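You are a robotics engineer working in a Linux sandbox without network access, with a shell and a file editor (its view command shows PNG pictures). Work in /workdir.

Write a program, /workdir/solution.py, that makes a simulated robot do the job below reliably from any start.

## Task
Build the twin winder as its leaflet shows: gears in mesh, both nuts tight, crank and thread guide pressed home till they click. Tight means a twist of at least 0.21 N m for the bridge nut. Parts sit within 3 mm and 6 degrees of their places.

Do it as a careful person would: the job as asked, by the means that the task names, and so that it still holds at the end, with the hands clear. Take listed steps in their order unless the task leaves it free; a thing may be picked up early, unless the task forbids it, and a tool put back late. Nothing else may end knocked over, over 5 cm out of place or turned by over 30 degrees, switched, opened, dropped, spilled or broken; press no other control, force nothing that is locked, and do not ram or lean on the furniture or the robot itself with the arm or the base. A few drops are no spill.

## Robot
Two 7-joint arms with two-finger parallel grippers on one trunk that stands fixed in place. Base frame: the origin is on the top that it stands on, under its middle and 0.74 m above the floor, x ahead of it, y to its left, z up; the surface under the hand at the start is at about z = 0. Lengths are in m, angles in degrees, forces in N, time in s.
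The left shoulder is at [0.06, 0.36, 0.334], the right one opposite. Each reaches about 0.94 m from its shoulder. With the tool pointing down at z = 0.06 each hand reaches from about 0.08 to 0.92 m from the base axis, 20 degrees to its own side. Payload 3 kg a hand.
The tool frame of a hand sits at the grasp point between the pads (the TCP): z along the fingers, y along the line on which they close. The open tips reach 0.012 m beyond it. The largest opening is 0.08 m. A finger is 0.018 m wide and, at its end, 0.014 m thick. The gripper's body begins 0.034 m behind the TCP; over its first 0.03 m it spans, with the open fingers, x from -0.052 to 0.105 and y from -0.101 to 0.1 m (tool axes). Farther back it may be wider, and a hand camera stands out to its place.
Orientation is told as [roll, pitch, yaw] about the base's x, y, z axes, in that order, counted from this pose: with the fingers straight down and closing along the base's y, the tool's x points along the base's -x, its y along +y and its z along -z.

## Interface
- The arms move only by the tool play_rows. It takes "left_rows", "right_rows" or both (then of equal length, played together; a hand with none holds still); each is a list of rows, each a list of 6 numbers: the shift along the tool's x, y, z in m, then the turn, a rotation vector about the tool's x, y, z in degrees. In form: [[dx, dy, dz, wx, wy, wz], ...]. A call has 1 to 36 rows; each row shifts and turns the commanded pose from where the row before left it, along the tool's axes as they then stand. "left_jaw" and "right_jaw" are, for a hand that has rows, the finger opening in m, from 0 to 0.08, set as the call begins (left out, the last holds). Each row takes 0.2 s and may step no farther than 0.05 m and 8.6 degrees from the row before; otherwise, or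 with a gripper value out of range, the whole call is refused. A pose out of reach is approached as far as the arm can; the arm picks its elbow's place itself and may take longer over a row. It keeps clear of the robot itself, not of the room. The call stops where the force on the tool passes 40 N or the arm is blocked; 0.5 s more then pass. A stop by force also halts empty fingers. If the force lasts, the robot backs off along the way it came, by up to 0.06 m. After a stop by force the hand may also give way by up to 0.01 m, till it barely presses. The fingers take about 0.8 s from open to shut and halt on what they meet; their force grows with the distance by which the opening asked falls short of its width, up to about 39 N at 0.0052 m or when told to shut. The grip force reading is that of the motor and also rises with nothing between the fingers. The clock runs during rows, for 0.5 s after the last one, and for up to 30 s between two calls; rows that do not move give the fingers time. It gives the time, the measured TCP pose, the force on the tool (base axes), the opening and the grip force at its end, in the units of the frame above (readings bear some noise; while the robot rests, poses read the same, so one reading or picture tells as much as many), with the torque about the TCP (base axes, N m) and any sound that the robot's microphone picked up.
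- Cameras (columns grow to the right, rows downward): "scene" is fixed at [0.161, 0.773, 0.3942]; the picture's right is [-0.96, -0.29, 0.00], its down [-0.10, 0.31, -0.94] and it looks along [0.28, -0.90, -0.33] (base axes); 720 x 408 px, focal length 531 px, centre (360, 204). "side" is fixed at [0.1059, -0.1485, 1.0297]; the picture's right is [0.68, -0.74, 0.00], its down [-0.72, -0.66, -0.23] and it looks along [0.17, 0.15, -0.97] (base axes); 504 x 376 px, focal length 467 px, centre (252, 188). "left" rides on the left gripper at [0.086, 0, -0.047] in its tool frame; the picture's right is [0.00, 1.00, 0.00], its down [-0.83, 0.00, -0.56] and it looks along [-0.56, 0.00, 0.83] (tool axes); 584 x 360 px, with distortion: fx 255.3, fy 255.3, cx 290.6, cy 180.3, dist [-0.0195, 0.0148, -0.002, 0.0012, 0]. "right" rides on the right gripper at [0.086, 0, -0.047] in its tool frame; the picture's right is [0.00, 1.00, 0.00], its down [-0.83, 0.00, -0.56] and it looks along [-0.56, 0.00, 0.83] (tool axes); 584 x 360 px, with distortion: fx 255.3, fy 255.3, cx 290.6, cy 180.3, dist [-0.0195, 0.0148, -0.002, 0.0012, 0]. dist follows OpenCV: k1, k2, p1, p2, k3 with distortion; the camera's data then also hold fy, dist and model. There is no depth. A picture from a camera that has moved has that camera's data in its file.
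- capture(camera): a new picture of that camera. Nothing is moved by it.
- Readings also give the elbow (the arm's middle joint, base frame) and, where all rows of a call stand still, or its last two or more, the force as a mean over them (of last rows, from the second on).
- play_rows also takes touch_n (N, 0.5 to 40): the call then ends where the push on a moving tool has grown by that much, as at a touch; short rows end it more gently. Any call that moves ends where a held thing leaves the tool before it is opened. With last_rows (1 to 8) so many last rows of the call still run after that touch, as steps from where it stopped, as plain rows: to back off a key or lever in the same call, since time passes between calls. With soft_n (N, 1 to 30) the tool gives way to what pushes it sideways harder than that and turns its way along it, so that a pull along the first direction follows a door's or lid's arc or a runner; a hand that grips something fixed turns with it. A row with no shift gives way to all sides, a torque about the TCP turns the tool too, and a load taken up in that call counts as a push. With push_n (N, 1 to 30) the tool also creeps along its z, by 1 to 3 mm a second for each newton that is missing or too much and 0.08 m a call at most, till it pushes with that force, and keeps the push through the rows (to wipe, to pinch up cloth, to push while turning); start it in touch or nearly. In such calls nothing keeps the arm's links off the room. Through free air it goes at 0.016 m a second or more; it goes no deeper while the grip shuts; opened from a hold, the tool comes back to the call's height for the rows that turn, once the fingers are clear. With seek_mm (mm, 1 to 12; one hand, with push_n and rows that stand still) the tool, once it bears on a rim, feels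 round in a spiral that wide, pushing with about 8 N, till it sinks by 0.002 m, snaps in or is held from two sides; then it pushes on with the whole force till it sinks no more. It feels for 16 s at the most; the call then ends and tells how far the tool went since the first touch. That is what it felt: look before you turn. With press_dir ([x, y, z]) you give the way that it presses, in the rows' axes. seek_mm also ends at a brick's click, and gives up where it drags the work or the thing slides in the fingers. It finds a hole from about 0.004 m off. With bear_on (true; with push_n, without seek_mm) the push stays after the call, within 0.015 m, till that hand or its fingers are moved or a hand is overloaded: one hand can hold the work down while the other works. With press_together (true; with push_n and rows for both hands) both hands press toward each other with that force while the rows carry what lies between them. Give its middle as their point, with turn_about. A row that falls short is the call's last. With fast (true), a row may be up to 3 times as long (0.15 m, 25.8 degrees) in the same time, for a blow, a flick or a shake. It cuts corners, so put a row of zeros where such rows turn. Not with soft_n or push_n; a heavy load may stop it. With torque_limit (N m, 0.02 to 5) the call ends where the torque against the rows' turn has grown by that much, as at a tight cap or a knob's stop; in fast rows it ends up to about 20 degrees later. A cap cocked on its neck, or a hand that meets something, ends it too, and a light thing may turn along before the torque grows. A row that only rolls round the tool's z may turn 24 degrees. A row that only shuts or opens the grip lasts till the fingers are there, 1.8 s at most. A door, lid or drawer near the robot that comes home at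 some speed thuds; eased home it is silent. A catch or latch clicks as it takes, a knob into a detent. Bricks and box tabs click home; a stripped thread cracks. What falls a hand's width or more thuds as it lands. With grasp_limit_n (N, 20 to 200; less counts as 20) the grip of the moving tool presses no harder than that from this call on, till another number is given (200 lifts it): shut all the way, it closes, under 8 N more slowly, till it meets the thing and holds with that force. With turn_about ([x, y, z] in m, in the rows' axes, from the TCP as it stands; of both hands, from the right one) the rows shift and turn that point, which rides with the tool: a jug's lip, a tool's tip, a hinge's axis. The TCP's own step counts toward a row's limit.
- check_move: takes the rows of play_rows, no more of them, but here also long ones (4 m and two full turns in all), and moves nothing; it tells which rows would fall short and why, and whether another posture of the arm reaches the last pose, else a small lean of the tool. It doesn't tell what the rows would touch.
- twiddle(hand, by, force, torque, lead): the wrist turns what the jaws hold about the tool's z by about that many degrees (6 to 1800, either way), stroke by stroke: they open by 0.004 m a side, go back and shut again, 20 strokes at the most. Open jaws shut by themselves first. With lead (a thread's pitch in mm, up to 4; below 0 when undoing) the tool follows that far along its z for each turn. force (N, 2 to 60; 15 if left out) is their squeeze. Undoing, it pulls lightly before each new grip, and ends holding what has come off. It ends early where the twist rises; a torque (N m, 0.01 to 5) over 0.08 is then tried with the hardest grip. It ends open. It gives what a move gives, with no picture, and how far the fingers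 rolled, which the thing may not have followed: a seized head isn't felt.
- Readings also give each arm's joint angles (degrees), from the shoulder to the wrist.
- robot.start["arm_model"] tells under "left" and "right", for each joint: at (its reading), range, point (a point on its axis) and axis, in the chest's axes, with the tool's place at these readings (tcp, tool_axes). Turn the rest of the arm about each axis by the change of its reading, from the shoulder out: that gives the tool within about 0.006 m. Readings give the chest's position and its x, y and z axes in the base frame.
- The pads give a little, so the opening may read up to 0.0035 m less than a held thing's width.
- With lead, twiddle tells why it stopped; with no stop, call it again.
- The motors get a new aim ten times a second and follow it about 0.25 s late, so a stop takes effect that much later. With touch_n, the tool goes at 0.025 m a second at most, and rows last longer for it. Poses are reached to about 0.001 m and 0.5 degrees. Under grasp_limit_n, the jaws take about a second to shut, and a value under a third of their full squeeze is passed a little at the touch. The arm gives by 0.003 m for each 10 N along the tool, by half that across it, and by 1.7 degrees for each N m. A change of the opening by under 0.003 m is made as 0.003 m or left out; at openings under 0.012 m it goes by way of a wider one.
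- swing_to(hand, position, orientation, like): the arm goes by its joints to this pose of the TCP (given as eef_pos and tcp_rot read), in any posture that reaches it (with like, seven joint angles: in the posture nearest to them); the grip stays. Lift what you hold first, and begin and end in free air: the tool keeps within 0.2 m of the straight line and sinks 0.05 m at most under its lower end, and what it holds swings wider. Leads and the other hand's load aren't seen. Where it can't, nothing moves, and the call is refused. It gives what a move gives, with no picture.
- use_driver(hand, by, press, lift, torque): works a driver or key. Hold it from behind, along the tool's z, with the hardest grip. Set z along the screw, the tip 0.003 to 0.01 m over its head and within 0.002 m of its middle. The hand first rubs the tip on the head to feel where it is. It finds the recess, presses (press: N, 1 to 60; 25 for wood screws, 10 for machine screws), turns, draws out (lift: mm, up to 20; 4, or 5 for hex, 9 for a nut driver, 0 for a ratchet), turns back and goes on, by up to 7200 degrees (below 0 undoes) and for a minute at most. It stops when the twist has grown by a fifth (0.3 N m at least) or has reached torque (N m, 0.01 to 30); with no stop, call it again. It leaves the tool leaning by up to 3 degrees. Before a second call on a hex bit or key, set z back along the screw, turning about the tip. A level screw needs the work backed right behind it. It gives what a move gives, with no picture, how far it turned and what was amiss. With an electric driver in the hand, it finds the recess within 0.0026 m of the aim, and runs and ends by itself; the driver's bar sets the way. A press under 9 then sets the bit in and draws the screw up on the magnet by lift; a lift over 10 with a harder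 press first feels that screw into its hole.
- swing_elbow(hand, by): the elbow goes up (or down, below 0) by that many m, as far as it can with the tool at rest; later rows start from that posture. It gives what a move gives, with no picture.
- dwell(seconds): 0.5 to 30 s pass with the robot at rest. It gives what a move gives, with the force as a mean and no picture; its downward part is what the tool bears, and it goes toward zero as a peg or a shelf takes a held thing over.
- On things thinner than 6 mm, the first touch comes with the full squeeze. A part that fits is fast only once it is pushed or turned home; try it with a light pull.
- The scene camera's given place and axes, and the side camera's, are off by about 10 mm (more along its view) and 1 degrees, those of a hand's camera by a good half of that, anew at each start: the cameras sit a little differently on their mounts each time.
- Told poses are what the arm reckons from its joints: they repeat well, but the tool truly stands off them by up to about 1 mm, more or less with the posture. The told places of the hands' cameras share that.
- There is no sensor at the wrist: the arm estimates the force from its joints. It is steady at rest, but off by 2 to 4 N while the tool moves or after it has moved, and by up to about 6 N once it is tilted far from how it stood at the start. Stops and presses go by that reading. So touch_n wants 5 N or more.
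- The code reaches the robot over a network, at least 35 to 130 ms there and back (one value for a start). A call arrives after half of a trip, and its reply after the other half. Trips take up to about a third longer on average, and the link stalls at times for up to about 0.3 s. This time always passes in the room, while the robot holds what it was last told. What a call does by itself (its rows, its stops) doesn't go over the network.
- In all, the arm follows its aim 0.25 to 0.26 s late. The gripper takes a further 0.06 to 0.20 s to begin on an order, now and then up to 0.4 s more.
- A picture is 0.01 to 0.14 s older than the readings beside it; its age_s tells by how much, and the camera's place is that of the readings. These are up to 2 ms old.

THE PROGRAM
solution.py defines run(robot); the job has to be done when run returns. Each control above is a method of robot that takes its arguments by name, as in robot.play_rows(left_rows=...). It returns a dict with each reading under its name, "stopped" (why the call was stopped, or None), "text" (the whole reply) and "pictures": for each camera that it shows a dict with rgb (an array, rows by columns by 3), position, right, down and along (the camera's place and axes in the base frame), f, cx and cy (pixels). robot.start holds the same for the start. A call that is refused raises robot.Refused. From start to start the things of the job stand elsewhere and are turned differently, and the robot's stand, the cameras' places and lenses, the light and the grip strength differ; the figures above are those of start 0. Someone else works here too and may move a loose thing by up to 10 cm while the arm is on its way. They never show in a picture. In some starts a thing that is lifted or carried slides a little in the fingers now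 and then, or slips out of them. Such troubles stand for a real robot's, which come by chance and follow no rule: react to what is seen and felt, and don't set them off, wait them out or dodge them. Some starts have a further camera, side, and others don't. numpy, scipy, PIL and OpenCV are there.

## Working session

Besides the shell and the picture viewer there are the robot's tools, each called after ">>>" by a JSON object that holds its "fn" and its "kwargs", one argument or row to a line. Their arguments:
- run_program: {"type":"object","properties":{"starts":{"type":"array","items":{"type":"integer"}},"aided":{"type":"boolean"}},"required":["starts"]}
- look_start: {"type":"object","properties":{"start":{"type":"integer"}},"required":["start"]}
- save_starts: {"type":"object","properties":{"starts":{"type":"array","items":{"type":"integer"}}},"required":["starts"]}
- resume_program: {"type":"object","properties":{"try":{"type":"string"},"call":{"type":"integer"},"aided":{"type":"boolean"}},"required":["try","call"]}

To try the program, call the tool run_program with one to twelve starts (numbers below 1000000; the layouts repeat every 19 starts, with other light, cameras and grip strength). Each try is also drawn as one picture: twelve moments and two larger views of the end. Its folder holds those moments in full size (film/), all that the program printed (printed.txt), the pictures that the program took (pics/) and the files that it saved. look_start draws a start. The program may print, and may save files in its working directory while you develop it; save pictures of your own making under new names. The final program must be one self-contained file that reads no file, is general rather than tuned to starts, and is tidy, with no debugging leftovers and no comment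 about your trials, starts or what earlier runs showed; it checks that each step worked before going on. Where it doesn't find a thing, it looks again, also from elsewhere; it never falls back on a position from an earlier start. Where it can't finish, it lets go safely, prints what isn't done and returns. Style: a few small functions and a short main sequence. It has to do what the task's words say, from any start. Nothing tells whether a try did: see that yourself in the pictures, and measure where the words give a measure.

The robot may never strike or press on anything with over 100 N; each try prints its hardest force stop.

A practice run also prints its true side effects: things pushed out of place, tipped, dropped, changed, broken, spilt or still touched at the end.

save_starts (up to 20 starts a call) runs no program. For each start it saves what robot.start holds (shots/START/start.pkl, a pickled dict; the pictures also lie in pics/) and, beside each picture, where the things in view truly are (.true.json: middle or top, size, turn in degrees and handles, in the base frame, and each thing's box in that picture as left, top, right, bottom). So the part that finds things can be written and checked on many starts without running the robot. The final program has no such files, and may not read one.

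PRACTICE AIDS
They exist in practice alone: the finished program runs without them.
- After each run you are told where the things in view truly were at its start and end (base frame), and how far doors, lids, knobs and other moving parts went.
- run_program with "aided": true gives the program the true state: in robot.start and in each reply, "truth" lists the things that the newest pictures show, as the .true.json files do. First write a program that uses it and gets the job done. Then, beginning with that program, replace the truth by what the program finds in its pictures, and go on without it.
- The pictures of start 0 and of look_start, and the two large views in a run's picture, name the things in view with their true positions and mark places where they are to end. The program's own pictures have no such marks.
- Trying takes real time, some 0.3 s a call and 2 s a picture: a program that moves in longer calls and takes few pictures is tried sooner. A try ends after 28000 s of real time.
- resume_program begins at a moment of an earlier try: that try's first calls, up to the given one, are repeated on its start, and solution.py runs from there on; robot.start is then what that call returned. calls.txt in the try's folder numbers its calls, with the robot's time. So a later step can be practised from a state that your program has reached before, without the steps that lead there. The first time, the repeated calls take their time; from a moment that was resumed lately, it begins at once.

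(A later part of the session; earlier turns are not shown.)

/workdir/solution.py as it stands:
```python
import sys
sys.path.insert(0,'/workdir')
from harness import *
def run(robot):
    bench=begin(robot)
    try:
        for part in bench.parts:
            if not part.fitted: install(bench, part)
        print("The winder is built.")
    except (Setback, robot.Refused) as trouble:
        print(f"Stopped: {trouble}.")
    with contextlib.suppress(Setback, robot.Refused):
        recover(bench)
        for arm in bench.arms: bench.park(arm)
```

```bash
cd /workdir && ./mk && cp solution.py sol_051.py && sed -n 1,620p solution.py
```

```text
1697 lines; over 120 columns: 0
"""Builds the twin winder. Lengths are in mm, angles in degrees, poses are 4 x 4 matrices."""
import contextlib
import copy
import functools
import itertools
import operator
from dataclasses import dataclass

import cv2
import numpy as np
from scipy import ndimage
from scipy.spatial.transform import Rotation

# ---------------------------------------------------------------- poses


def shift(x=0.0, y=0.0, z=0.0):
    pose = np.eye(4)
    pose[:3, 3] = x, y, z
    return pose


def turn(x=0.0, y=0.0, z=0.0):
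    """The pose of a rotation vector."""
    pose = np.eye(4)
    pose[:3, :3] = cv2.Rodrigues(np.radians([x, y, z]))[0]
    return pose


def rotvec(pose):
    axis = (pose - pose.mT)[..., [2, 0, 1], [1, 2, 0]]
    angle = np.arctan2(norm(axis, axis=-1), np.linalg.trace(pose[..., :3, :3]) - 1)
    return unit(axis) * np.degrees(angle)[..., None]


def nudge(step):
    return shift(*step[:3]) @ turn(*step[3:])


def apply(pose, points):
    return points @ pose[..., :3, :3].mT + pose[..., None, :3, 3]


def unit(vectors):
    return vectors / (norm(vectors, axis=-1, keepdims=True) + 1e-9)


def tilt_of(pose):
    return np.degrees(np.arccos(np.clip(pose[..., 2, 2], -1, 1)))


def yaw_of(pose):
    return np.degrees(np.arctan2(pose[1, 0], pose[0, 0]))


def wrapped(angle, period=360.0):
    return (angle + period / 2) % period - period / 2


inv, norm, first = np.linalg.inv, np.linalg.norm, operator.itemgetter(0)
FLIP = turn(y=180)

# ---------------------------------------------------------------- shapes

# Each paint's log lightness, redness and yellowness against the mat, and how much these vary.
PAINTS = {"black": (-1.0, 0, -0.09, 0.27, 0.06, 0.08), "brass": (-0.5, 0.17, 0.6, 0.4, 0.08, 0.2),
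          "grey": (-0.15, -0.01, -0.11, 0.33, 0.045, 0.05), "green": (-0.8, -0.42, 0.01, 0.35, 0.14, 0.09),
          "orange": (-0.5, 0.47, 0.5, 0.4, 0.11, 0.19), "red": (-0.85, 0.68, 0.23, 0.35, 0.19, 0.08),
          "wood": (-0.2, 0.12, 0.24, 0.25, 0.06, 0.06), "mat": (-0.03, 0.005, 0.01, 0.2, 0.035, 0.045),
          "shade": (-0.6, 0.05, 0.05, 0.35, 0.05, 0.06), "table": (-0.68, 0.2, 0.11, 0.25, 0.07, 0.08),
          "grain": (-0.65, 0.3, 0.26, 0.2, 0.06, 0.07), "blue": (-0.4, -0.3, -0.45, 0.3, 0.1, 0.12),
          "cloth": (-0.4, -0.1, 0.12, 0.35, 0.05, 0.08)}
PART_PAINTS = 7


@dataclass
class Solid:
    """An upright box, or the cylinder inside it, with the outlines that its top and foot show."""
    low: tuple
    high: tuple
    radius: float
    paint: str
    outlines: list
    holes: tuple = ()
    smooth: bool = False


def ring(x, y, radius, count=24):
    angles = np.arange(count) * 2 * np.pi / count
    return np.c_[x + radius * np.cos(angles), y + radius * np.sin(angles)]


def rod(radius, foot, top, paint="grey", x=0, y=0, bore=0):
    return Solid((x - radius, y - radius, foot), (x + radius, y + radius, top), radius, paint,
                 [ring(x, y, radius, 12 if radius < 5 else 24)], ((x, y, bore),) if bore else (), True)


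def box(half_x, half_y, foot, top, paint="grey", x=0, y=0, holes=()):
    corners = np.array([[-1, -1], [1, -1], [1, 1], [-1, 1]]) * [half_x, half_y] + [x, y]
    return Solid((*corners[0], foot), (*corners[2], top), 1e4, paint, [corners], holes)


def wheel(teeth, foot, top, paint):
    """A spur wheel of module 2 with a tooth on its x axis."""
    tooth = np.array([teeth - 2.6 - 1.9j, teeth + 1.4 - 0.5j, teeth + 1.4 + 0.5j, teeth - 2.6 + 1.9j])
    outline = np.outer(np.exp(2j * np.pi * np.arange(teeth) / teeth), tooth).ravel()
    return Solid((-teeth, -teeth, foot), (teeth, teeth, top), teeth - 0.5, paint,
                 [np.c_[outline.real, outline.imag]])


def edge_samples(outline, spacing):
    """Points along a closed outline, with their outward normals."""
    samples = []
    for start, end in zip(outline, np.roll(outline, -1, axis=0)):
        count = max(1, round(norm(end - start) / spacing))
        along = unit(end - start)
        samples += [(*(start + (end - start) * (i + 0.5) / count), along[1], -along[0]) for i in range(count)]
    return samples


class Shape:
    """A union of solids, the most striking one first.

    It looks the same after a turn by `period` about its axis (0: after any), and upside down if `reversible`.
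    After the turns `near_misses` it looks nearly the same.
    """

    def __init__(self, *solids, spacing=3.0, period=0, reversible=False, near_misses=(), toothless=None):
        self.period, self.reversible, self.near_misses = period, reversible, near_misses
        self.toothless = toothless or self
        self.low = np.array([s.low for s in solids], float)
        self.high = np.array([s.high for s in solids], float)
        self.radius = np.array([s.radius for s in solids], float)
        self.paints = np.array([list(PAINTS).index(s.paint) for s in solids])
        self.centre = (self.low + self.high) / 2
        self.middle = (self.low.min(0) + self.high.max(0)) / 2
        self.half = self.high.max(0) - self.middle
        self.size = norm(self.half)
        rims, flanks, skin = [], [], []
        for index, solid in enumerate(solids):
            foot, top = solid.low[2], solid.high[2]
            levels = np.linspace(foot, top, 2 * max(1, round((top - foot) / spacing * 1.5)) + 1)[1::2]
            around = edge_samples(solid.outlines[0], spacing)
            bores = [s for hole in solid.holes for s in edge_samples(ring(*hole, 16)[::-1], 9)]
            for z, up in ((foot, -1), (top, 1)):
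                rims += [(x, y, z, nx, ny, 0, 0, 0, up) for x, y, nx, ny in around + bores]
                skin += [(x - 2 * nx, y - 2 * ny, z, 0, 0, up, index) for x, y, nx, ny in around[1::2]]
            skin += [(x, y, z, nx, ny, 0, index) for x, y, nx, ny in around[1::2] for z in levels[::2]]
            if solid.smooth:
                flanks += [(*self.centre[index, :2], z, side * solid.radius) for z in levels for side in (-1, 1)]
        self.rims, self.flanks, self.skin = np.array(rims), np.reshape(flanks, (-1, 4)), np.array(skin)
        self.rims = self.rims[self.distance(self.rims[:, :3]) > -1.9]
        self.points = np.float32(np.insert(np.r_[self.rims[:, :3], self.skin[:, :3], self.centre].T, 3, 1, 0))

    def distance(self, points):
        return self.distances(points).min(-1)

    def distances(self, points):
        x, y, z = (abs(points[..., i, None] - self.centre[:, i]) for i in range(3))
        half_x, half_y, half_z = (self.high - self.centre).T
        side, cap = np.maximum(np.maximum(x - half_x, y - half_y), np.sqrt(x * x + y * y) - self.radius), z - half_z
        return np.where((side > 0) & (cap > 0), np.sqrt(side * side + cap * cap), np.maximum(side, cap))

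    def hides(self, points, eye, skin=0.25):
        """Which points the eye cannot see for this shape."""
        rays = (eye - points + 1e-7)[:, None]
        ends = (self.low + skin - points[:, None]) / rays, (self.high - skin - points[:, None]) / rays
        offset, flat = points[:, None, :2] - self.centre[:, :2], rays[..., :2]
        square = (flat ** 2).sum(-1)
        nearest = -(offset * flat).sum(-1) / square
        half = np.sqrt(np.maximum(nearest ** 2 - ((offset ** 2).sum(-1) - (self.radius - skin) ** 2) / square, 0))
        enter = np.maximum(np.minimum(*ends).max(-1), np.maximum(nearest - half, 0))
        leave = np.minimum(np.maximum(*ends).min(-1), np.minimum(nearest + half, 1))
        return (leave > enter).any(1)

    def contour(self, eye):
        """The edge points that the eye sees, and their tangents."""
        points, side, cap = np.split(self.rims, 3, axis=1)
        faces = np.any([((eye - points) * normal).sum(1) > 0 for normal in (side, cap)], 0)
        points, tangents = points[faces], np.cross(cap, side)[faces]
        towards = (eye - self.flanks[:, :3]) * [1, 1, 0]
        radius = self.flanks[:, 3:]
        lean = np.clip(radius / (norm(towards, axis=1, keepdims=True) + 1e-6), -1, 1)
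        out = unit(towards) * lean + np.cross([0, 0, 1], unit(towards)) * np.sqrt(1 - lean ** 2)
        points = np.r_[points, self.flanks[:, :3] + out * radius]
        tangents = np.r_[tangents, np.tile([0, 0, 1], (len(out), 1))]
        seen = ~self.hides(points, eye)
        return points[seen], tangents[seen]

    def surface(self, eye, up):
        """The surface points that face both the eye and the light from above, and their paints."""
        normals = self.skin[:, 3:6]
        skin = self.skin[((unit(eye - self.skin[:, :3]) * normals).sum(1) > 0.3) & (normals @ up > 0.3)]
        skin = skin[~self.hides(skin[:, :3], eye)]
        return skin[:, :3], self.paints[skin[:, 6].astype(int)]

# ---------------------------------------------------------------- the kit, in the frame of its base plate

COLOURS = ("red", "green")
MAT_TOP, PLATE_TOP, PARTS_TOP = 9.0, 25.0, 100.0
GEAR_ROW, REEL_ROW = -22, 38
GEAR_YS, POST_YS, REEL_YS, GUIDE_Y = (-50, -20, 10, 52), (100, -100), (10, -50), 75

PLATE = Shape(box(60, 120, PLATE_TOP - 0.6, PLATE_TOP,
                  holes=[*((GEAR_ROW, y, 8.5) for y in GEAR_YS), (REEL_ROW, GUIDE_Y, 5.3)]),
              *(rod(4, PLATE_TOP, PLATE_TOP + 51, x=GEAR_ROW, y=y) for y in POST_YS),
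              *(rod(2.9, PLATE_TOP, PLATE_TOP + 41, x=REEL_ROW, y=y) for y in REEL_YS), spacing=4)
MAT = Shape(box(155, 360, 0, MAT_TOP, x=4), spacing=40)
HOLDERS = Shape(box(121, 16, MAT_TOP, 25, x=-2.5, y=245), box(18, 16.5, MAT_TOP, 25, x=50, y=-255),
                box(60, 120, MAT_TOP, PLATE_TOP - 1), *(box(25.5, 5, MAT_TOP, 19, x=125, y=y) for y in (-75, 75)),
                *(box(68.5, 12, MAT_TOP, 17.5, y=y) for y in (-105, 105)), box(12, 128.5, MAT_TOP, 17.5), spacing=8)
TABLE = Shape(box(1000, 1000, -100, 0), spacing=2000)
# The arms keep out of what lies past the table's ends and over its far right corner.
BEYOND, CORNER = Shape(box(1000, 200, 0, 1000), spacing=2000), Shape(box(200, 300, 0, 260, x=580, y=-630), spacing=60)
LEAFLET, LEAFLET_POSE = Shape(box(60, 207, 0, 305, x=60), spacing=20), shift(172) @ turn(y=30)
CLOTH = Shape(box(140, 130, 0, 80, x=20, y=550), spacing=100)


def gear(teeth, paint, shoulder, top):
    axle = [rod(7.5, 22, 36, paint), rod(4, 0.3, shoulder), *[rod(2.8, shoulder, top - 0.5)] * (top > shoulder + 1)]
    return Shape(wheel(teeth, 14, 22, paint), *axle, period=360 / teeth, near_misses=np.divide((-90, 90, 180), teeth),
                 toothless=Shape(rod(teeth, 14, 22, paint), *axle))


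def reel(paint):
    return Shape(rod(14.9, 4, 44, paint), rod(15.5, 0, 4, "wood", bore=3.6), rod(15.5, 44, 48, "wood", bore=3.6),
                 reversible=True)


SHAPES = {
    "bush": Shape(rod(7.8, 0.2, 17.8, "brass", bore=4.4), reversible=True),
    "big gear": gear(30, "grey", 70, 80),
    "spindle gear": gear(12, "black", 49, 65),
    "idler gear": gear(18, "orange", 49.5, 50),
    "spacer": Shape(rod(9, 0, 32, bore=4.4), reversible=True),
    "bar": Shape(box(16, 114, 0, 8, holes=[*((0, y, 5) for y in GEAR_YS), *((0, y, 4.5) for y in POST_YS)]),
                 period=360, near_misses=[180]),
    "nut": Shape(rod(14.7, 5, 14, "brass", bore=4), rod(8, 0, 5, "brass", bore=4)),
    "guide": Shape(rod(9, 43, 52), rod(9, 35, 39), rod(5, 0, 43)),
    "red reel": reel("red"),
    "green reel": reel("green"),
    "red bobbin": Shape(rod(12.5, 0, 13, "red", bore=3.3), reversible=True),
    "green bobbin": Shape(rod(12.5, 0, 13, "green", bore=3.3), reversible=True),
    "crank": Shape(rod(7.3, 8, 27, "red", x=30), rod(5.5, 4, 8, "red", x=30), rod(10, 0, 11, bore=3),
                   box(14.5, 6.8, 0, 4, x=21), period=360),
}
# The leaflet's order, with the place of each part's foot.
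STEPS = [*(("bush", shift(GEAR_ROW, y, 15)) for y in GEAR_YS),
         *((f"{kind} gear", shift(GEAR_ROW, y, 19))
           for kind, y in zip(("spindle", "idler", "spindle", "big"), GEAR_YS)),
         *(("spacer", shift(GEAR_ROW, y, PLATE_TOP)) for y in POST_YS),
         ("bar", shift(GEAR_ROW, 0, 57)),
         *(("nut", shift(GEAR_ROW, y, 65)) for y in POST_YS),
         ("guide", shift(REEL_ROW, GUIDE_Y, 16)),
         *((f"{colour} reel", shift(REEL_ROW, y, PLATE_TOP)) for colour, y in zip(COLOURS, REEL_YS)),
         *((f"{colour} bobbin", shift(GEAR_ROW, y, 68)) for colour, y in zip(COLOURS, REEL_YS)),
         ("crank", shift(GEAR_ROW, GEAR_YS[-1], 90) @ turn(z=-90))]


@dataclass
class Fit:
    """How a part goes home: the height over its seat at which it meets its mate, and the push (N) and twist that
    work it down. For a part that may sit tight also the force (N) to press it with, the height of the face to
    press on and the gap that the fingertips leave for a pin there."""
    entry: float
    push: float
    twist: float
    press: float = 0.0
    face: float = 0.0
    gap: float = 13.0
    clicks: bool = False
    tries: int = 15

    @property
    def started(self):
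        """The height under which the part may be let go. What is pressed later need not be home by then."""
        return self.entry - (4 if self.push else 2) if self.press else 3


FITS = {"bush": Fit(10, 12, 10, 12, 18, gap=0), "big gear": Fit(14, 8, 2, tries=9),
        "spindle gear": Fit(14, 8, 4, tries=9), "idler gear": Fit(14, 8, 3, tries=9),
        "spacer": Fit(51, 14, 6, 12, 32), "bar": Fit(42, 14, 0.4), "nut": Fit(11, 0, 0, 8, 14),
        "guide": Fit(9, 8, 5, 31, 53, gap=0, clicks=True, tries=5),
        "crank": Fit(9, 8, 3, 31, 11, gap=0, clicks=True),
        **{f"{colour} reel": Fit(41, 14, 6, 12, 48) for colour in COLOURS},
        **{f"{colour} bobbin": Fit(16, 14, 6, 12, 13) for colour in COLOURS}}


class Part:
    """A piece of the kit. Its pose is None while it is carried or lost."""

    def __init__(self, kind, place):
        self.kind, self.place, self.shape, self.fit = kind, place, SHAPES[kind], FITS[kind]
        self.pose = self.last_seen = None
        self.fitted, self.tried = False, []

    def lose(self, near):
        self.pose, self.last_seen = None, near

# ---------------------------------------------------------------- seeing


class View:
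    """An undistorted picture with the camera's pose. `screens` are the shapes that may hide things in it."""

    def __init__(self, picture, arm):
        self.lens = np.array([[picture["f"], 0, picture["cx"]],
                              [0, picture.get("fy", picture["f"]), picture["cy"]], [0, 0, 1]])
        self.size = picture["rgb"].shape[1::-1]
        maps = cv2.initUndistortRectifyMap(self.lens, np.array(picture.get("dist", np.zeros(5)), float), None,
                                           self.lens, self.size, cv2.CV_32FC1)
        self.rgb = cv2.remap(np.ascontiguousarray(picture["rgb"]), *maps, cv2.INTER_CUBIC,
                             borderMode=cv2.BORDER_REPLICATE)
        self.log = np.log(cv2.GaussianBlur(self.rgb.astype(np.float32), (0, 0), 0.6) + 40)
        self.told = shift(*np.multiply(picture["position"], 1000))
        axes = np.transpose([picture["right"], picture["down"], picture["along"]])
< truncated lines 318-363 >
                      for paint in PAINTS.values()], 0).astype(np.uint8)


def outline_in(view, shape, pose, screens=()):
    """The shape's visible edge points (in its own frame), their pixels and their normals in the picture."""
    relative = inv(view.pose) @ pose
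    points, tangents = shape.contour(inv(relative)[:3, 3])
    shown = view.shows(apply(pose, points), screens)
    points, tangents = points[shown], tangents[shown]
    pixels = view.pixels(apply(relative, points))
    along = unit(view.pixels(apply(relative, points + 0.1 * tangents)) - pixels)
    return points, pixels, along[:, ::-1] * [1, -1]


def nearest_edges(view, pixels, normals, reach):
    """How far along each normal the best edge lies, and how clear it is."""
    steps = np.arange(-reach - 1, reach + 1.1, 0.5)
    profile = sample(view.log, pixels[:, None] + steps[:, None] * normals[:, None])
    slope = norm(profile[:, 2:] - profile[:, :-2], axis=-1)
    before, peak, after = slope[:, :-2], slope[:, 1:-1], slope[:, 2:]
    clear = (peak >= before) * (peak > after) * peak ** 2 / (peak ** 2 + 0.05 ** 2)
    best = np.arange(len(pixels)), (clear * np.exp(-(steps[2:-2] / reach) ** 2)).argmax(1)
    between = 0.25 * (after - before)[best] / np.maximum((2 * peak - before - after)[best], 1e-6)
    return steps[2:-2][best[1]] + np.clip(between, -0.25, 0.25), clear[best]


def fit(shape, views, model, spread, reaches, screens=(), start=0.0):
    """Finds the numbers for which model(numbers, view), the shape's pose, lies on the pictures' edges.

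    `spread` tells how far from zero each number is expected, `reaches` how far to look for edges in each round.
    """
    spread = np.array(spread, float)
    numbers = np.zeros(len(spread)) + start
    for reach in reaches:
        slopes, misses, weights = [np.zeros((0, len(spread)))], [[]], [[]]
        for view in views:
            points, pixels, normals = outline_in(view, shape, model(numbers, view), screens)
            if len(points):
                varied = np.array([model(numbers + 0.01 * step, view) for step in np.eye(len(spread))])
                slopes.append(((view.project(apply(varied, points)) - pixels) * normals).sum(-1).T / 0.01)
                miss, clear = nearest_edges(view, pixels, normals, reach)
                misses.append(miss)
                weights.append(clear)
        slopes, misses, weights = map(np.concatenate, (slopes, misses, weights))
        step = np.zeros(len(spread))
        for tolerance in (reach, reach / 2, reach / 4, reach / 4):
            weighed = slopes.T * weights / (1 + ((misses - slopes @ step) / tolerance) ** 2) ** 2 / reach ** 2
            step = np.linalg.solve(weighed @ slopes + np.diag(spread ** -2), weighed @ misses - numbers / spread ** 2)
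        numbers = numbers + step
    return numbers


def likeness(shape, pose, views, screens=()):
    """From 0 to 1: how well the pictures' edges and paints bear out that the shape is there."""
    edges, paints = [np.zeros(5)], [[0]]
    for view in views:
        _, pixels, normals = outline_in(view, shape, pose, screens)
        if len(pixels):
            miss, clear = nearest_edges(view, pixels, normals, 2.5)
            edges.append(clear * np.exp(-(miss / 1.5) ** 2))
        points, paint = shape.surface((inv(pose) @ view.pose)[:3, 3], pose[2, :3])
        shown = view.shows(apply(pose, points), screens)
        columns, rows = view.project(apply(pose, points[shown])).round().astype(int).T
        paints.append(view.paints[rows, columns] == paint[shown])
    edges, paints = np.concatenate(edges), np.concatenate(paints)
    return edges.sum() / max(len(edges), 20 * len(views)) * min(1, 0.5 + 1.2 * paints.mean())


def closest_views(views, point, count):
    views = [view for view in views if view.shows(point[None])[0]]
    return sorted(views, key=lambda view: norm(view.pose[:3, 3] - point))[:count]


class PaintCloud:
    """For each small cell over the table: the share of the views that show each paint there."""
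    CELL, CORNER, CELLS = 2.5, np.array([-60, -640, -2.5]), (280, 480, 36)

    def __init__(self, views, ground):
        self.ground = ground(np.mgrid[:self.CELLS[0], :self.CELLS[1], :1].T[0] * self.CELL + self.CORNER)
        votes = np.zeros((*self.CELLS[::-1], PART_PAINTS + 1), np.uint8)
        for view in views:
            grid = np.mgrid[3:view.size[0]:6, 3:view.size[1]:6].T
            open_table = view.shows(view.on_level(grid.reshape(-1, 2), 0)).reshape(grid.shape[:2])
            usable = cv2.resize(cv2.erode(open_table.astype(np.uint8), None), view.size)
            marks = np.dstack([view.paints == paint for paint in range(PART_PAINTS)] + [usable]) * usable[..., None]
            for level, layer in enumerate(votes):
                to_picture = view.lens @ (inv(view.pose) @ shift(*self.CORNER) @ shift(z=level * self.CELL))[:3]
                layer += cv2.warpPerspective(marks, to_picture[:, [0, 1, 3]] * [self.CELL, self.CELL, 1],
                                             self.CELLS[:2], flags=cv2.WARP_INVERSE_MAP | cv2.INTER_NEAREST)
        for layer in votes:
            layer[:] = layer * np.float32(255) / (layer[..., -1:] + np.float32(1))
        self.shares = votes

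    def cells(self, points):
        cells = np.clip((points - self.CORNER) / self.CELL + 0.5, 0, np.subtract(self.CELLS, 1)).astype(int)
        return cells[..., 2], cells[..., 1], cells[..., 0]

    def lumps(self, paint, radius):
        """The places where the paint is thick over about that radius, the thickest first."""
        shares = ndimage.uniform_filter(self.shares[..., paint], (2, 3, 3))
        thick = cv2.GaussianBlur((shares.max(0) / 255) ** 3, (0, 0), 0.6 * radius / self.CELL)
        rows, columns = np.nonzero((thick == ndimage.maximum_filter(thick, 11)) & (thick > 0.06))
        cells = np.c_[columns, rows, np.average(np.indices((self.CELLS[2], len(rows)))[0], 0,
                                                (shares[:, rows, columns] + 1.0) ** 8)]
        return cells[np.argsort(-thick[rows, columns])] * self.CELL + self.CORNER

    def rise(self, points):
        """How far each set of points has to go up to rest on the ground."""
        return (self.ground[self.cells(points)[1:]] - points[..., 2]).max(-1)

    def best_pose(self, shape, place, turns):
        """The resting pose near the place in which the shape's upper faces best match the paints, and how well."""
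        skin = shape.skin[np.linspace(0, len(shape.skin) - 1, 80).astype(int)]
        turns = turns @ shift(*-shape.centre[0])
        points = apply(turns, skin[:, :3] - skin[:, 3:6])[:, None]
        rims = apply(turns, shape.rims[::3, :3])[:, None]
        weights = np.clip(turns[:, None, 2, :3] @ skin[:, 3:6].T + 0.3, 0, 1)
        places = np.tile(place, (len(turns), 1))
        for stride in (4.5, 1.5) if shape.radius[0] < 20 else (22, 6, 1.5):
            places = places[:, None] + stride * flat_grid(2)
            places[..., 2] += self.rise(places[:, :, None] + rims)
            shares = self.shares[(*self.cells(places[:, :, None] + points), shape.paints[skin[:, 6].astype(int)])]
            scores = (shares * weights).sum(-1) / weights.sum(-1) / 255
            places = places[np.arange(len(turns)), scores.argmax(1)]
        best = scores.max(1).argmax()
        return scores.max(), shift(*places[best]) @ turns[best]


def flat_grid(count):
    return np.mgrid[-count:count + 1, -count:count + 1, :1].reshape(3, -1).T.astype(float)


def best_shift(shape, pose, views, offsets, screens=()):
    """The pose, shifted by that offset which puts most of its outline on edges."""
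    scores = np.zeros(len(offsets))
    for view in views:
        points, _, normals = outline_in(view, shape, pose, screens)
        if len(points):
            pixels = view.project(apply(pose, points) + offsets[:, None])
            across, along = (((sample(view.log, pixels + step) - sample(view.log, pixels - step)) ** 2).sum(-1)
                             for step in (normals, normals[:, ::-1] * [1, -1]))
            scores += (across / (across + 4 * along + 0.1 ** 2)).sum(1)
    return shift(*offsets[np.argmax(scores - 1e-3 * norm(offsets, axis=1))]) @ pose

# ---------------------------------------------------------------- the robot's body

SIDES = ("left", "right")
CAMERA_AT, CAMERA_ALONG = np.array([86.0, 0, -47]), np.array([-0.562, 0, 0.827])
PALM = Shape(box(23, 102, -57, -34), box(31, 104, -122, -56), box(12, 19, -74, -39, x=-41),
             box(5, 15, -82, -42.5, x=95), box(12, 15, -80, -48, x=95), box(19.5, 15, -74, -57, x=95),
             box(30, 7, -102, -62, x=55), rod(47, -290, -100), box(45, 45, -165, -110, x=-22, y=22), spacing=14)
# The trunk and an arm's foot, with the margins that the robot keeps from them.
TRUNK = Shape(rod(52, 0, 80), box(102, 32, 76, 108, x=-25), rod(36, 80, 800), box(70, 20, 100, 800, x=-70), spacing=20)
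FOOT = Shape(rod(102, 0, 162), box(80, 102, 0, 120, x=-80), rod(85, 162, 260), spacing=20)


@functools.cache
def fingers(opening):
    return Shape(*(box(half_x, (outer - inner) / 2, foot, top, y=side * (opening + inner + outer) / 2)
                   for side in (-1, 1) for half_x, inner, outer, foot, top in
                   ((9, 0, 14.5, -6.5, 12), (10, 8, 20, -15, -6.5), (10.5, 12, 27, -36, -15))), spacing=5)


def hand_at(tool, opening):
    return [(PALM, tool), (fingers(round(opening)), tool)]


def clearance(moving, standing, limit=12.0):
    """The least gap between (shape, poses) pairs and (shape, pose) pairs, for each of the poses."""
    least = np.full(len(moving[0][1]), limit)
    for shape, poses in moving:
        inverses = inv(poses)
        for other, pose in standing:
            small, large = (shape, other) if shape.size < other.size else (other, shape)
            ways = inv(pose) @ poses if shape.size < other.size else inverses @ pose
            apart = large.distance(apply(ways, small.middle[None]))[:, 0] - small.size
            near = np.flatnonzero((least > -3) & (apart < limit))
            if len(near):
                points = (np.float32(ways[near, :3]).reshape(-1, 4) @ small.points).reshape(len(near), 3, -1)
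                x, y, z = (abs(points[:, i] - float(large.middle[i])) < float(large.half[i]) + limit for i in range(3))
                index, at = np.nonzero(x & y & z)
                np.minimum.at(least, near[index], large.distance(points[index, :, at]))
    return least


class Chain:
    """One arm's kinematics, with balls for its links. Joint angles come in batches."""

    def __init__(self, model, chest):
        self.at, self.range = np.array(model["at"]), np.array(model["range"])
        self.points = apply(chest, np.multiply(model["point"], 1000))
        self.axes = unit(np.array(model["axis"]) @ chest[:3, :3].T)
        self.cross = np.cross(self.axes[:, None], -np.eye(3))
        self.tool = shift(*np.multiply(model["tcp"], 1000))
        self.tool[:3, :3] = Rotation.from_matrix(np.transpose(model["tool_axes"])).as_matrix()
        self.tool = chest @ self.tool
        shoulder, _, upper, elbow, wrist = self.points[:5]
        forearm = self.axes[4] * ((elbow - wrist) @ self.axes[4])
        outward = self.axes[5] * np.sign(np.cross(self.tool[:3, 3] - wrist, self.tool[:3, 2]) @ self.axes[5])
        balls = [*((0, shoulder + k * self.axes[1], 68) for k in (-70, 0, 70)), (0, shoulder - [0, 0, 100], 75),
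                 *((2, shoulder + k * (upper - shoulder), 68) for k in (0.35, 0.6, 0.85)),
                 *((2, elbow + k * self.axes[3], 62) for k in (-55, 55)),
                 *((4, wrist + k * forearm, 60) for k in (0.85, 0.65)),
                 *((4, wrist + k * forearm + out * outward, 50)
                   for k, out in ((0.45, 35), (0.22, 75), (0, 80), (0, 0))),
                 *((6, self.tool[:3, 3] - back * self.tool[:3, 2], 52) for back in (245, 170))]
        self.links, self.centres, self.radii = map(np.array, zip(*balls))
        self.foot = shift(*shoulder[:2])

    def motions(self, joints):
        """How each link has moved from where the model shows it."""
        angles = np.radians(joints - self.at)[..., None, None]
        moves = np.zeros((*joints.shape, 4, 4))
        moves[..., :3, :3] = np.eye(3) + np.sin(angles) * self.cross + (1 - np.cos(angles)) * (self.cross @ self.cross)
        moves[..., :3, 3] = self.points - (moves[..., :3, :3] @ self.points[..., None])[..., 0]
        moves[..., 3, 3] = 1
        for i in range(1, 7):
            moves[:, i] = moves[:, i - 1] @ moves[:, i]
        return moves

    def balls(self, joints):
        return apply(self.motions(joints)[:, self.links], self.centres[:, None])[:, :, 0]

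    def margin(self, joints):
        return np.minimum(joints - self.range[:, 0], self.range[:, 1] - joints)

    def solve(self, targets, joints, rounds, relax=0.0):
        """Joint angles for the tool poses and whether they reach. `relax` eases them away from their ends."""
        for i in range(rounds):
            moves = self.motions(joints)
            tool = moves[:, 6] @ self.tool
            miss = np.c_[(targets - tool)[:, :3, 3] / 300, np.radians(rotvec(targets[:, :3, :3] @ tool[:, :3, :3].mT))]
            axes = (moves[..., :3, :3] @ self.axes[..., None])[..., 0]
            levers = tool[:, None, :3, 3] - apply(moves, self.points[:, None])[:, :, 0]
            slopes = np.concatenate([np.cross(axes, levers) / 300, axes], -1)
            ease = np.exp((self.range[:, 0] - joints) / 12) - np.exp((joints - self.range[:, 1]) / 12)
            free = np.clip(self.margin(joints) / 25, 0.02, 1)[..., None] ** 2
            ease = (ease - joints * [0, 0, 0.002, 0, 0, 0, 0])[..., None] * relax * (i < rounds - 5)
            jacobian = np.swapaxes(slopes, 1, 2)
            push = np.linalg.solve(jacobian @ (free * slopes) + 0.0003 * np.eye(6), miss[..., None] - jacobian @ ease)
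            step = np.degrees((ease + free * slopes @ push)[..., 0])
            joints = np.clip(joints + step / np.maximum(1, abs(step).max(1, keepdims=True) / 30),
                             self.range[:, 0] + 2, self.range[:, 1] - 2)
        return joints, norm(miss, axis=1) < 0.004

    def seeds(self, targets):
        """A spread of postures that face the targets, as starting points for solve."""
        postures = np.array([[0, 10, 0, 130, 0, 40, 0], [0, 20, 0, 110, 70, 50, 0], [0, 20, 0, 110, -70, 50, 0],
                             *([0, lean, a, 155, b, 55, 0] for a in (-70, 70)
                               for lean, b in ((45, -1.2 * a), (-45, 1.2 * a)))], float)
        joints = np.tile(postures, (len(targets), 1))
        targets = np.repeat(targets, len(postures), 0)

        def bearing(poses):
            return np.degrees(np.arctan2(*(poses[:, 1::-1, 3] - self.points[0, 1::-1]).T))

        joints[:, 0] = wrapped((bearing(targets) - bearing(self.motions(joints)[:, 6] @ self.tool)) * self.axes[0, 2])
        rest = inv(self.motions(joints)[:, 6] @ self.tool) @ targets
```

```bash
cd /workdir && sed -n 430,438p runs/050_start92/log.txt; sed -n 463,490p runs/050_start92/log.txt
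```

```text
    #296 t615.0 w1079 twidd l {'by': 480, 'force': 40, 'lead': 1.25, 'torque': 0.26} [267.9  29.9  83.7] F [1.3, -1.9, -0.5] gap 45.0 fingers rolled: 480.0 | strokes: 4 -80.0
    #297 t616.3 w1080 play_ l {'touch_n': 9, 'left_jaw': 0.042} [267.5  28.8  85.5] F [1.2, -0.6, -0.3] gap 41.9 
    #298 t647.3 w1188 twidd l {'by': 480, 'force': 40, 'lead': 1.25, 'torque': 0.26} [267.7  29.6  83.8] F [1.4, -1.3, 1.0] gap 44.5 fingers rolled: 480.0 | strokes: 4 -182.7
    #299 t648.6 w1190 play_ l {'touch_n': 9, 'left_jaw': 0.042} [267.1  28.6  86.5] F [1.9, -1.1, 0.5] gap 41.4 
    #300 t687.6 w1312 twidd l {'by': 480, 'force': 40, 'lead': 1.25, 'torque': 0.26} [267.5  30.1  84.1] F [1.0, -1.2, 0.9] gap 44.5 fingers rolled: 480.0 | strokes: 4 -130.2
    #301 t688.9 w1313 play_ l {'touch_n': 9, 'left_jaw': 0.042} [267.9  29.1  86.5] F [0.5, -1.7, 0.6] gap 41.4 
    #302 t728.1 w1439 twidd l {'by': 480, 'force': 40, 'lead': 1.25, 'torque': 0.26} [267.7  30.7  84.1] F [0.9, -0.4, 0.7] gap 44.5 fingers rolled: 480.0 | strokes: 4 -76.7
    #303 t729.4 w1440 play_ l {'touch_n': 9, 'left_jaw': 0.042} [267.6  28.8  86.8] F [-0.3, 0.5, 0.1] gap 41.4 
    #304 t730.5 w1444 twidd l {'by': 480, 'force': 40, 'lead': 1.25, 'torque': 0.26} [266.8  30.   86.5] F [-0.4, -0.3, 0.3] gap 28.2 | stopped: the force on the tool passed its limit at 55 N (the readings are from after the stop)| fingers rolled: 0.0 | strokes: 0 -76.9
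    #326 t791.4 w1602 twidd l {'by': 480, 'force': 40, 'lead': 1.25, 'torque': 0.26} [267.   30.5  85.4] F [0.2, -0.7, -0.3] gap 44.5 | fingers rolled: 188.0 | strokes: 3 | stopped: the twist at the wrist rose to the torque asked for -105.6
    #327 t793.5 w1604 play_ l {'left_jaw': 0.038} [267.5  29.   83.2] F [1.1, -0.1, 1.6] gap 37.4 
    #328 t795.1 w1609 play_ l {'left_jaw': 0.0} [267.2  29.2  82.7] F [-1.2, 1.0, 1.9] gap 28.5 
    #329 t801.8 w1640 play_ l  [267.6  30.3  82.4] F [-1.9, 4.0, 0.8] gap 28.6 
    #330 t803.6 w1645 play_ l {'left_jaw': 0.038} [267.6  30.4  82.3] F [0.6, -0.7, 0.0] gap 38.6 
    #331 t805.1 w1646 play_ l  [267.7  30.3 175.1] F [0.0, -2.1, -0.5] gap 38.6 
    #332 t809.5 w1649 swing l  [267.7  28.8 175. ] F [0.1, 0.3, 1.3] gap 38.6 
    #333 t811.5 w1650 play_ l {'left_jaw': 0.013} [267.7  29.4 104.9] F [0.6, -1.0, 0.8] gap 12.6 
    #334 t814.8 w1657 play_ l {'touch_n': 8} [267.9  29.   92. ] F [0.0, -1.6, 0.5] gap 12.6 | STOP 14: touch
  pressed 1.0 
    #335 t816.4 w1660 play_ l  [267.2  29.6 174.9] F [1.8, -0.6, 0.5] gap 12.6 
== CHECKPOINT 335 nut
plan nut [ 402. -254.    9.] 0 seat 0 1.0 left slant 0 0 at [ 0. -0. 16.] 43 [  60   36    0   88    0   54 -167]
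    #336 t822.4 w1664 swing l  [ 402.8 -253.4  174.9] F [0.6, -0.3, 0.2] gap 12.6 
    #337 capture left
    #338 t825.3 w1669 play_ l {'left_jaw': 0.0434} [ 402.3 -253.6   62. ] F [0.3, -0.9, 0.9] gap 43.5 
    #339 capture left
  locate 0.22 [0.31 0.24 0.  ] [ 0.  0. -0.]
SETBACK the nut is not where it was
    #340 t827.3 w1671 play_ l  [ 401.8 -253.2  174.9] F [0.7, -1.0, -0.3] gap 43.5 
    #341 t829.9 w1672 swing l  [ 437.6 -240.3  173.3] F [1.0, -0.5, 0.9] gap 43.5 
    #342 capture left
    #343 t832.3 w1675 swing l  [ 408.7 -216.6  173.2] F [0.7, -0.6, 0.9] gap 43.5 
    #344 capture left
    #345 t834.7 w1677 swing l  [ 373.6 -230.2  173.1] F [1.3, -0.4, 1.1] gap 43.5 
    #346 capture left
    #347 t837.1 w1679 swing l  [ 366.7 -266.2  173. ] F [0.1, -0.7, -0.1] gap 43.5 
    #348 capture left
```

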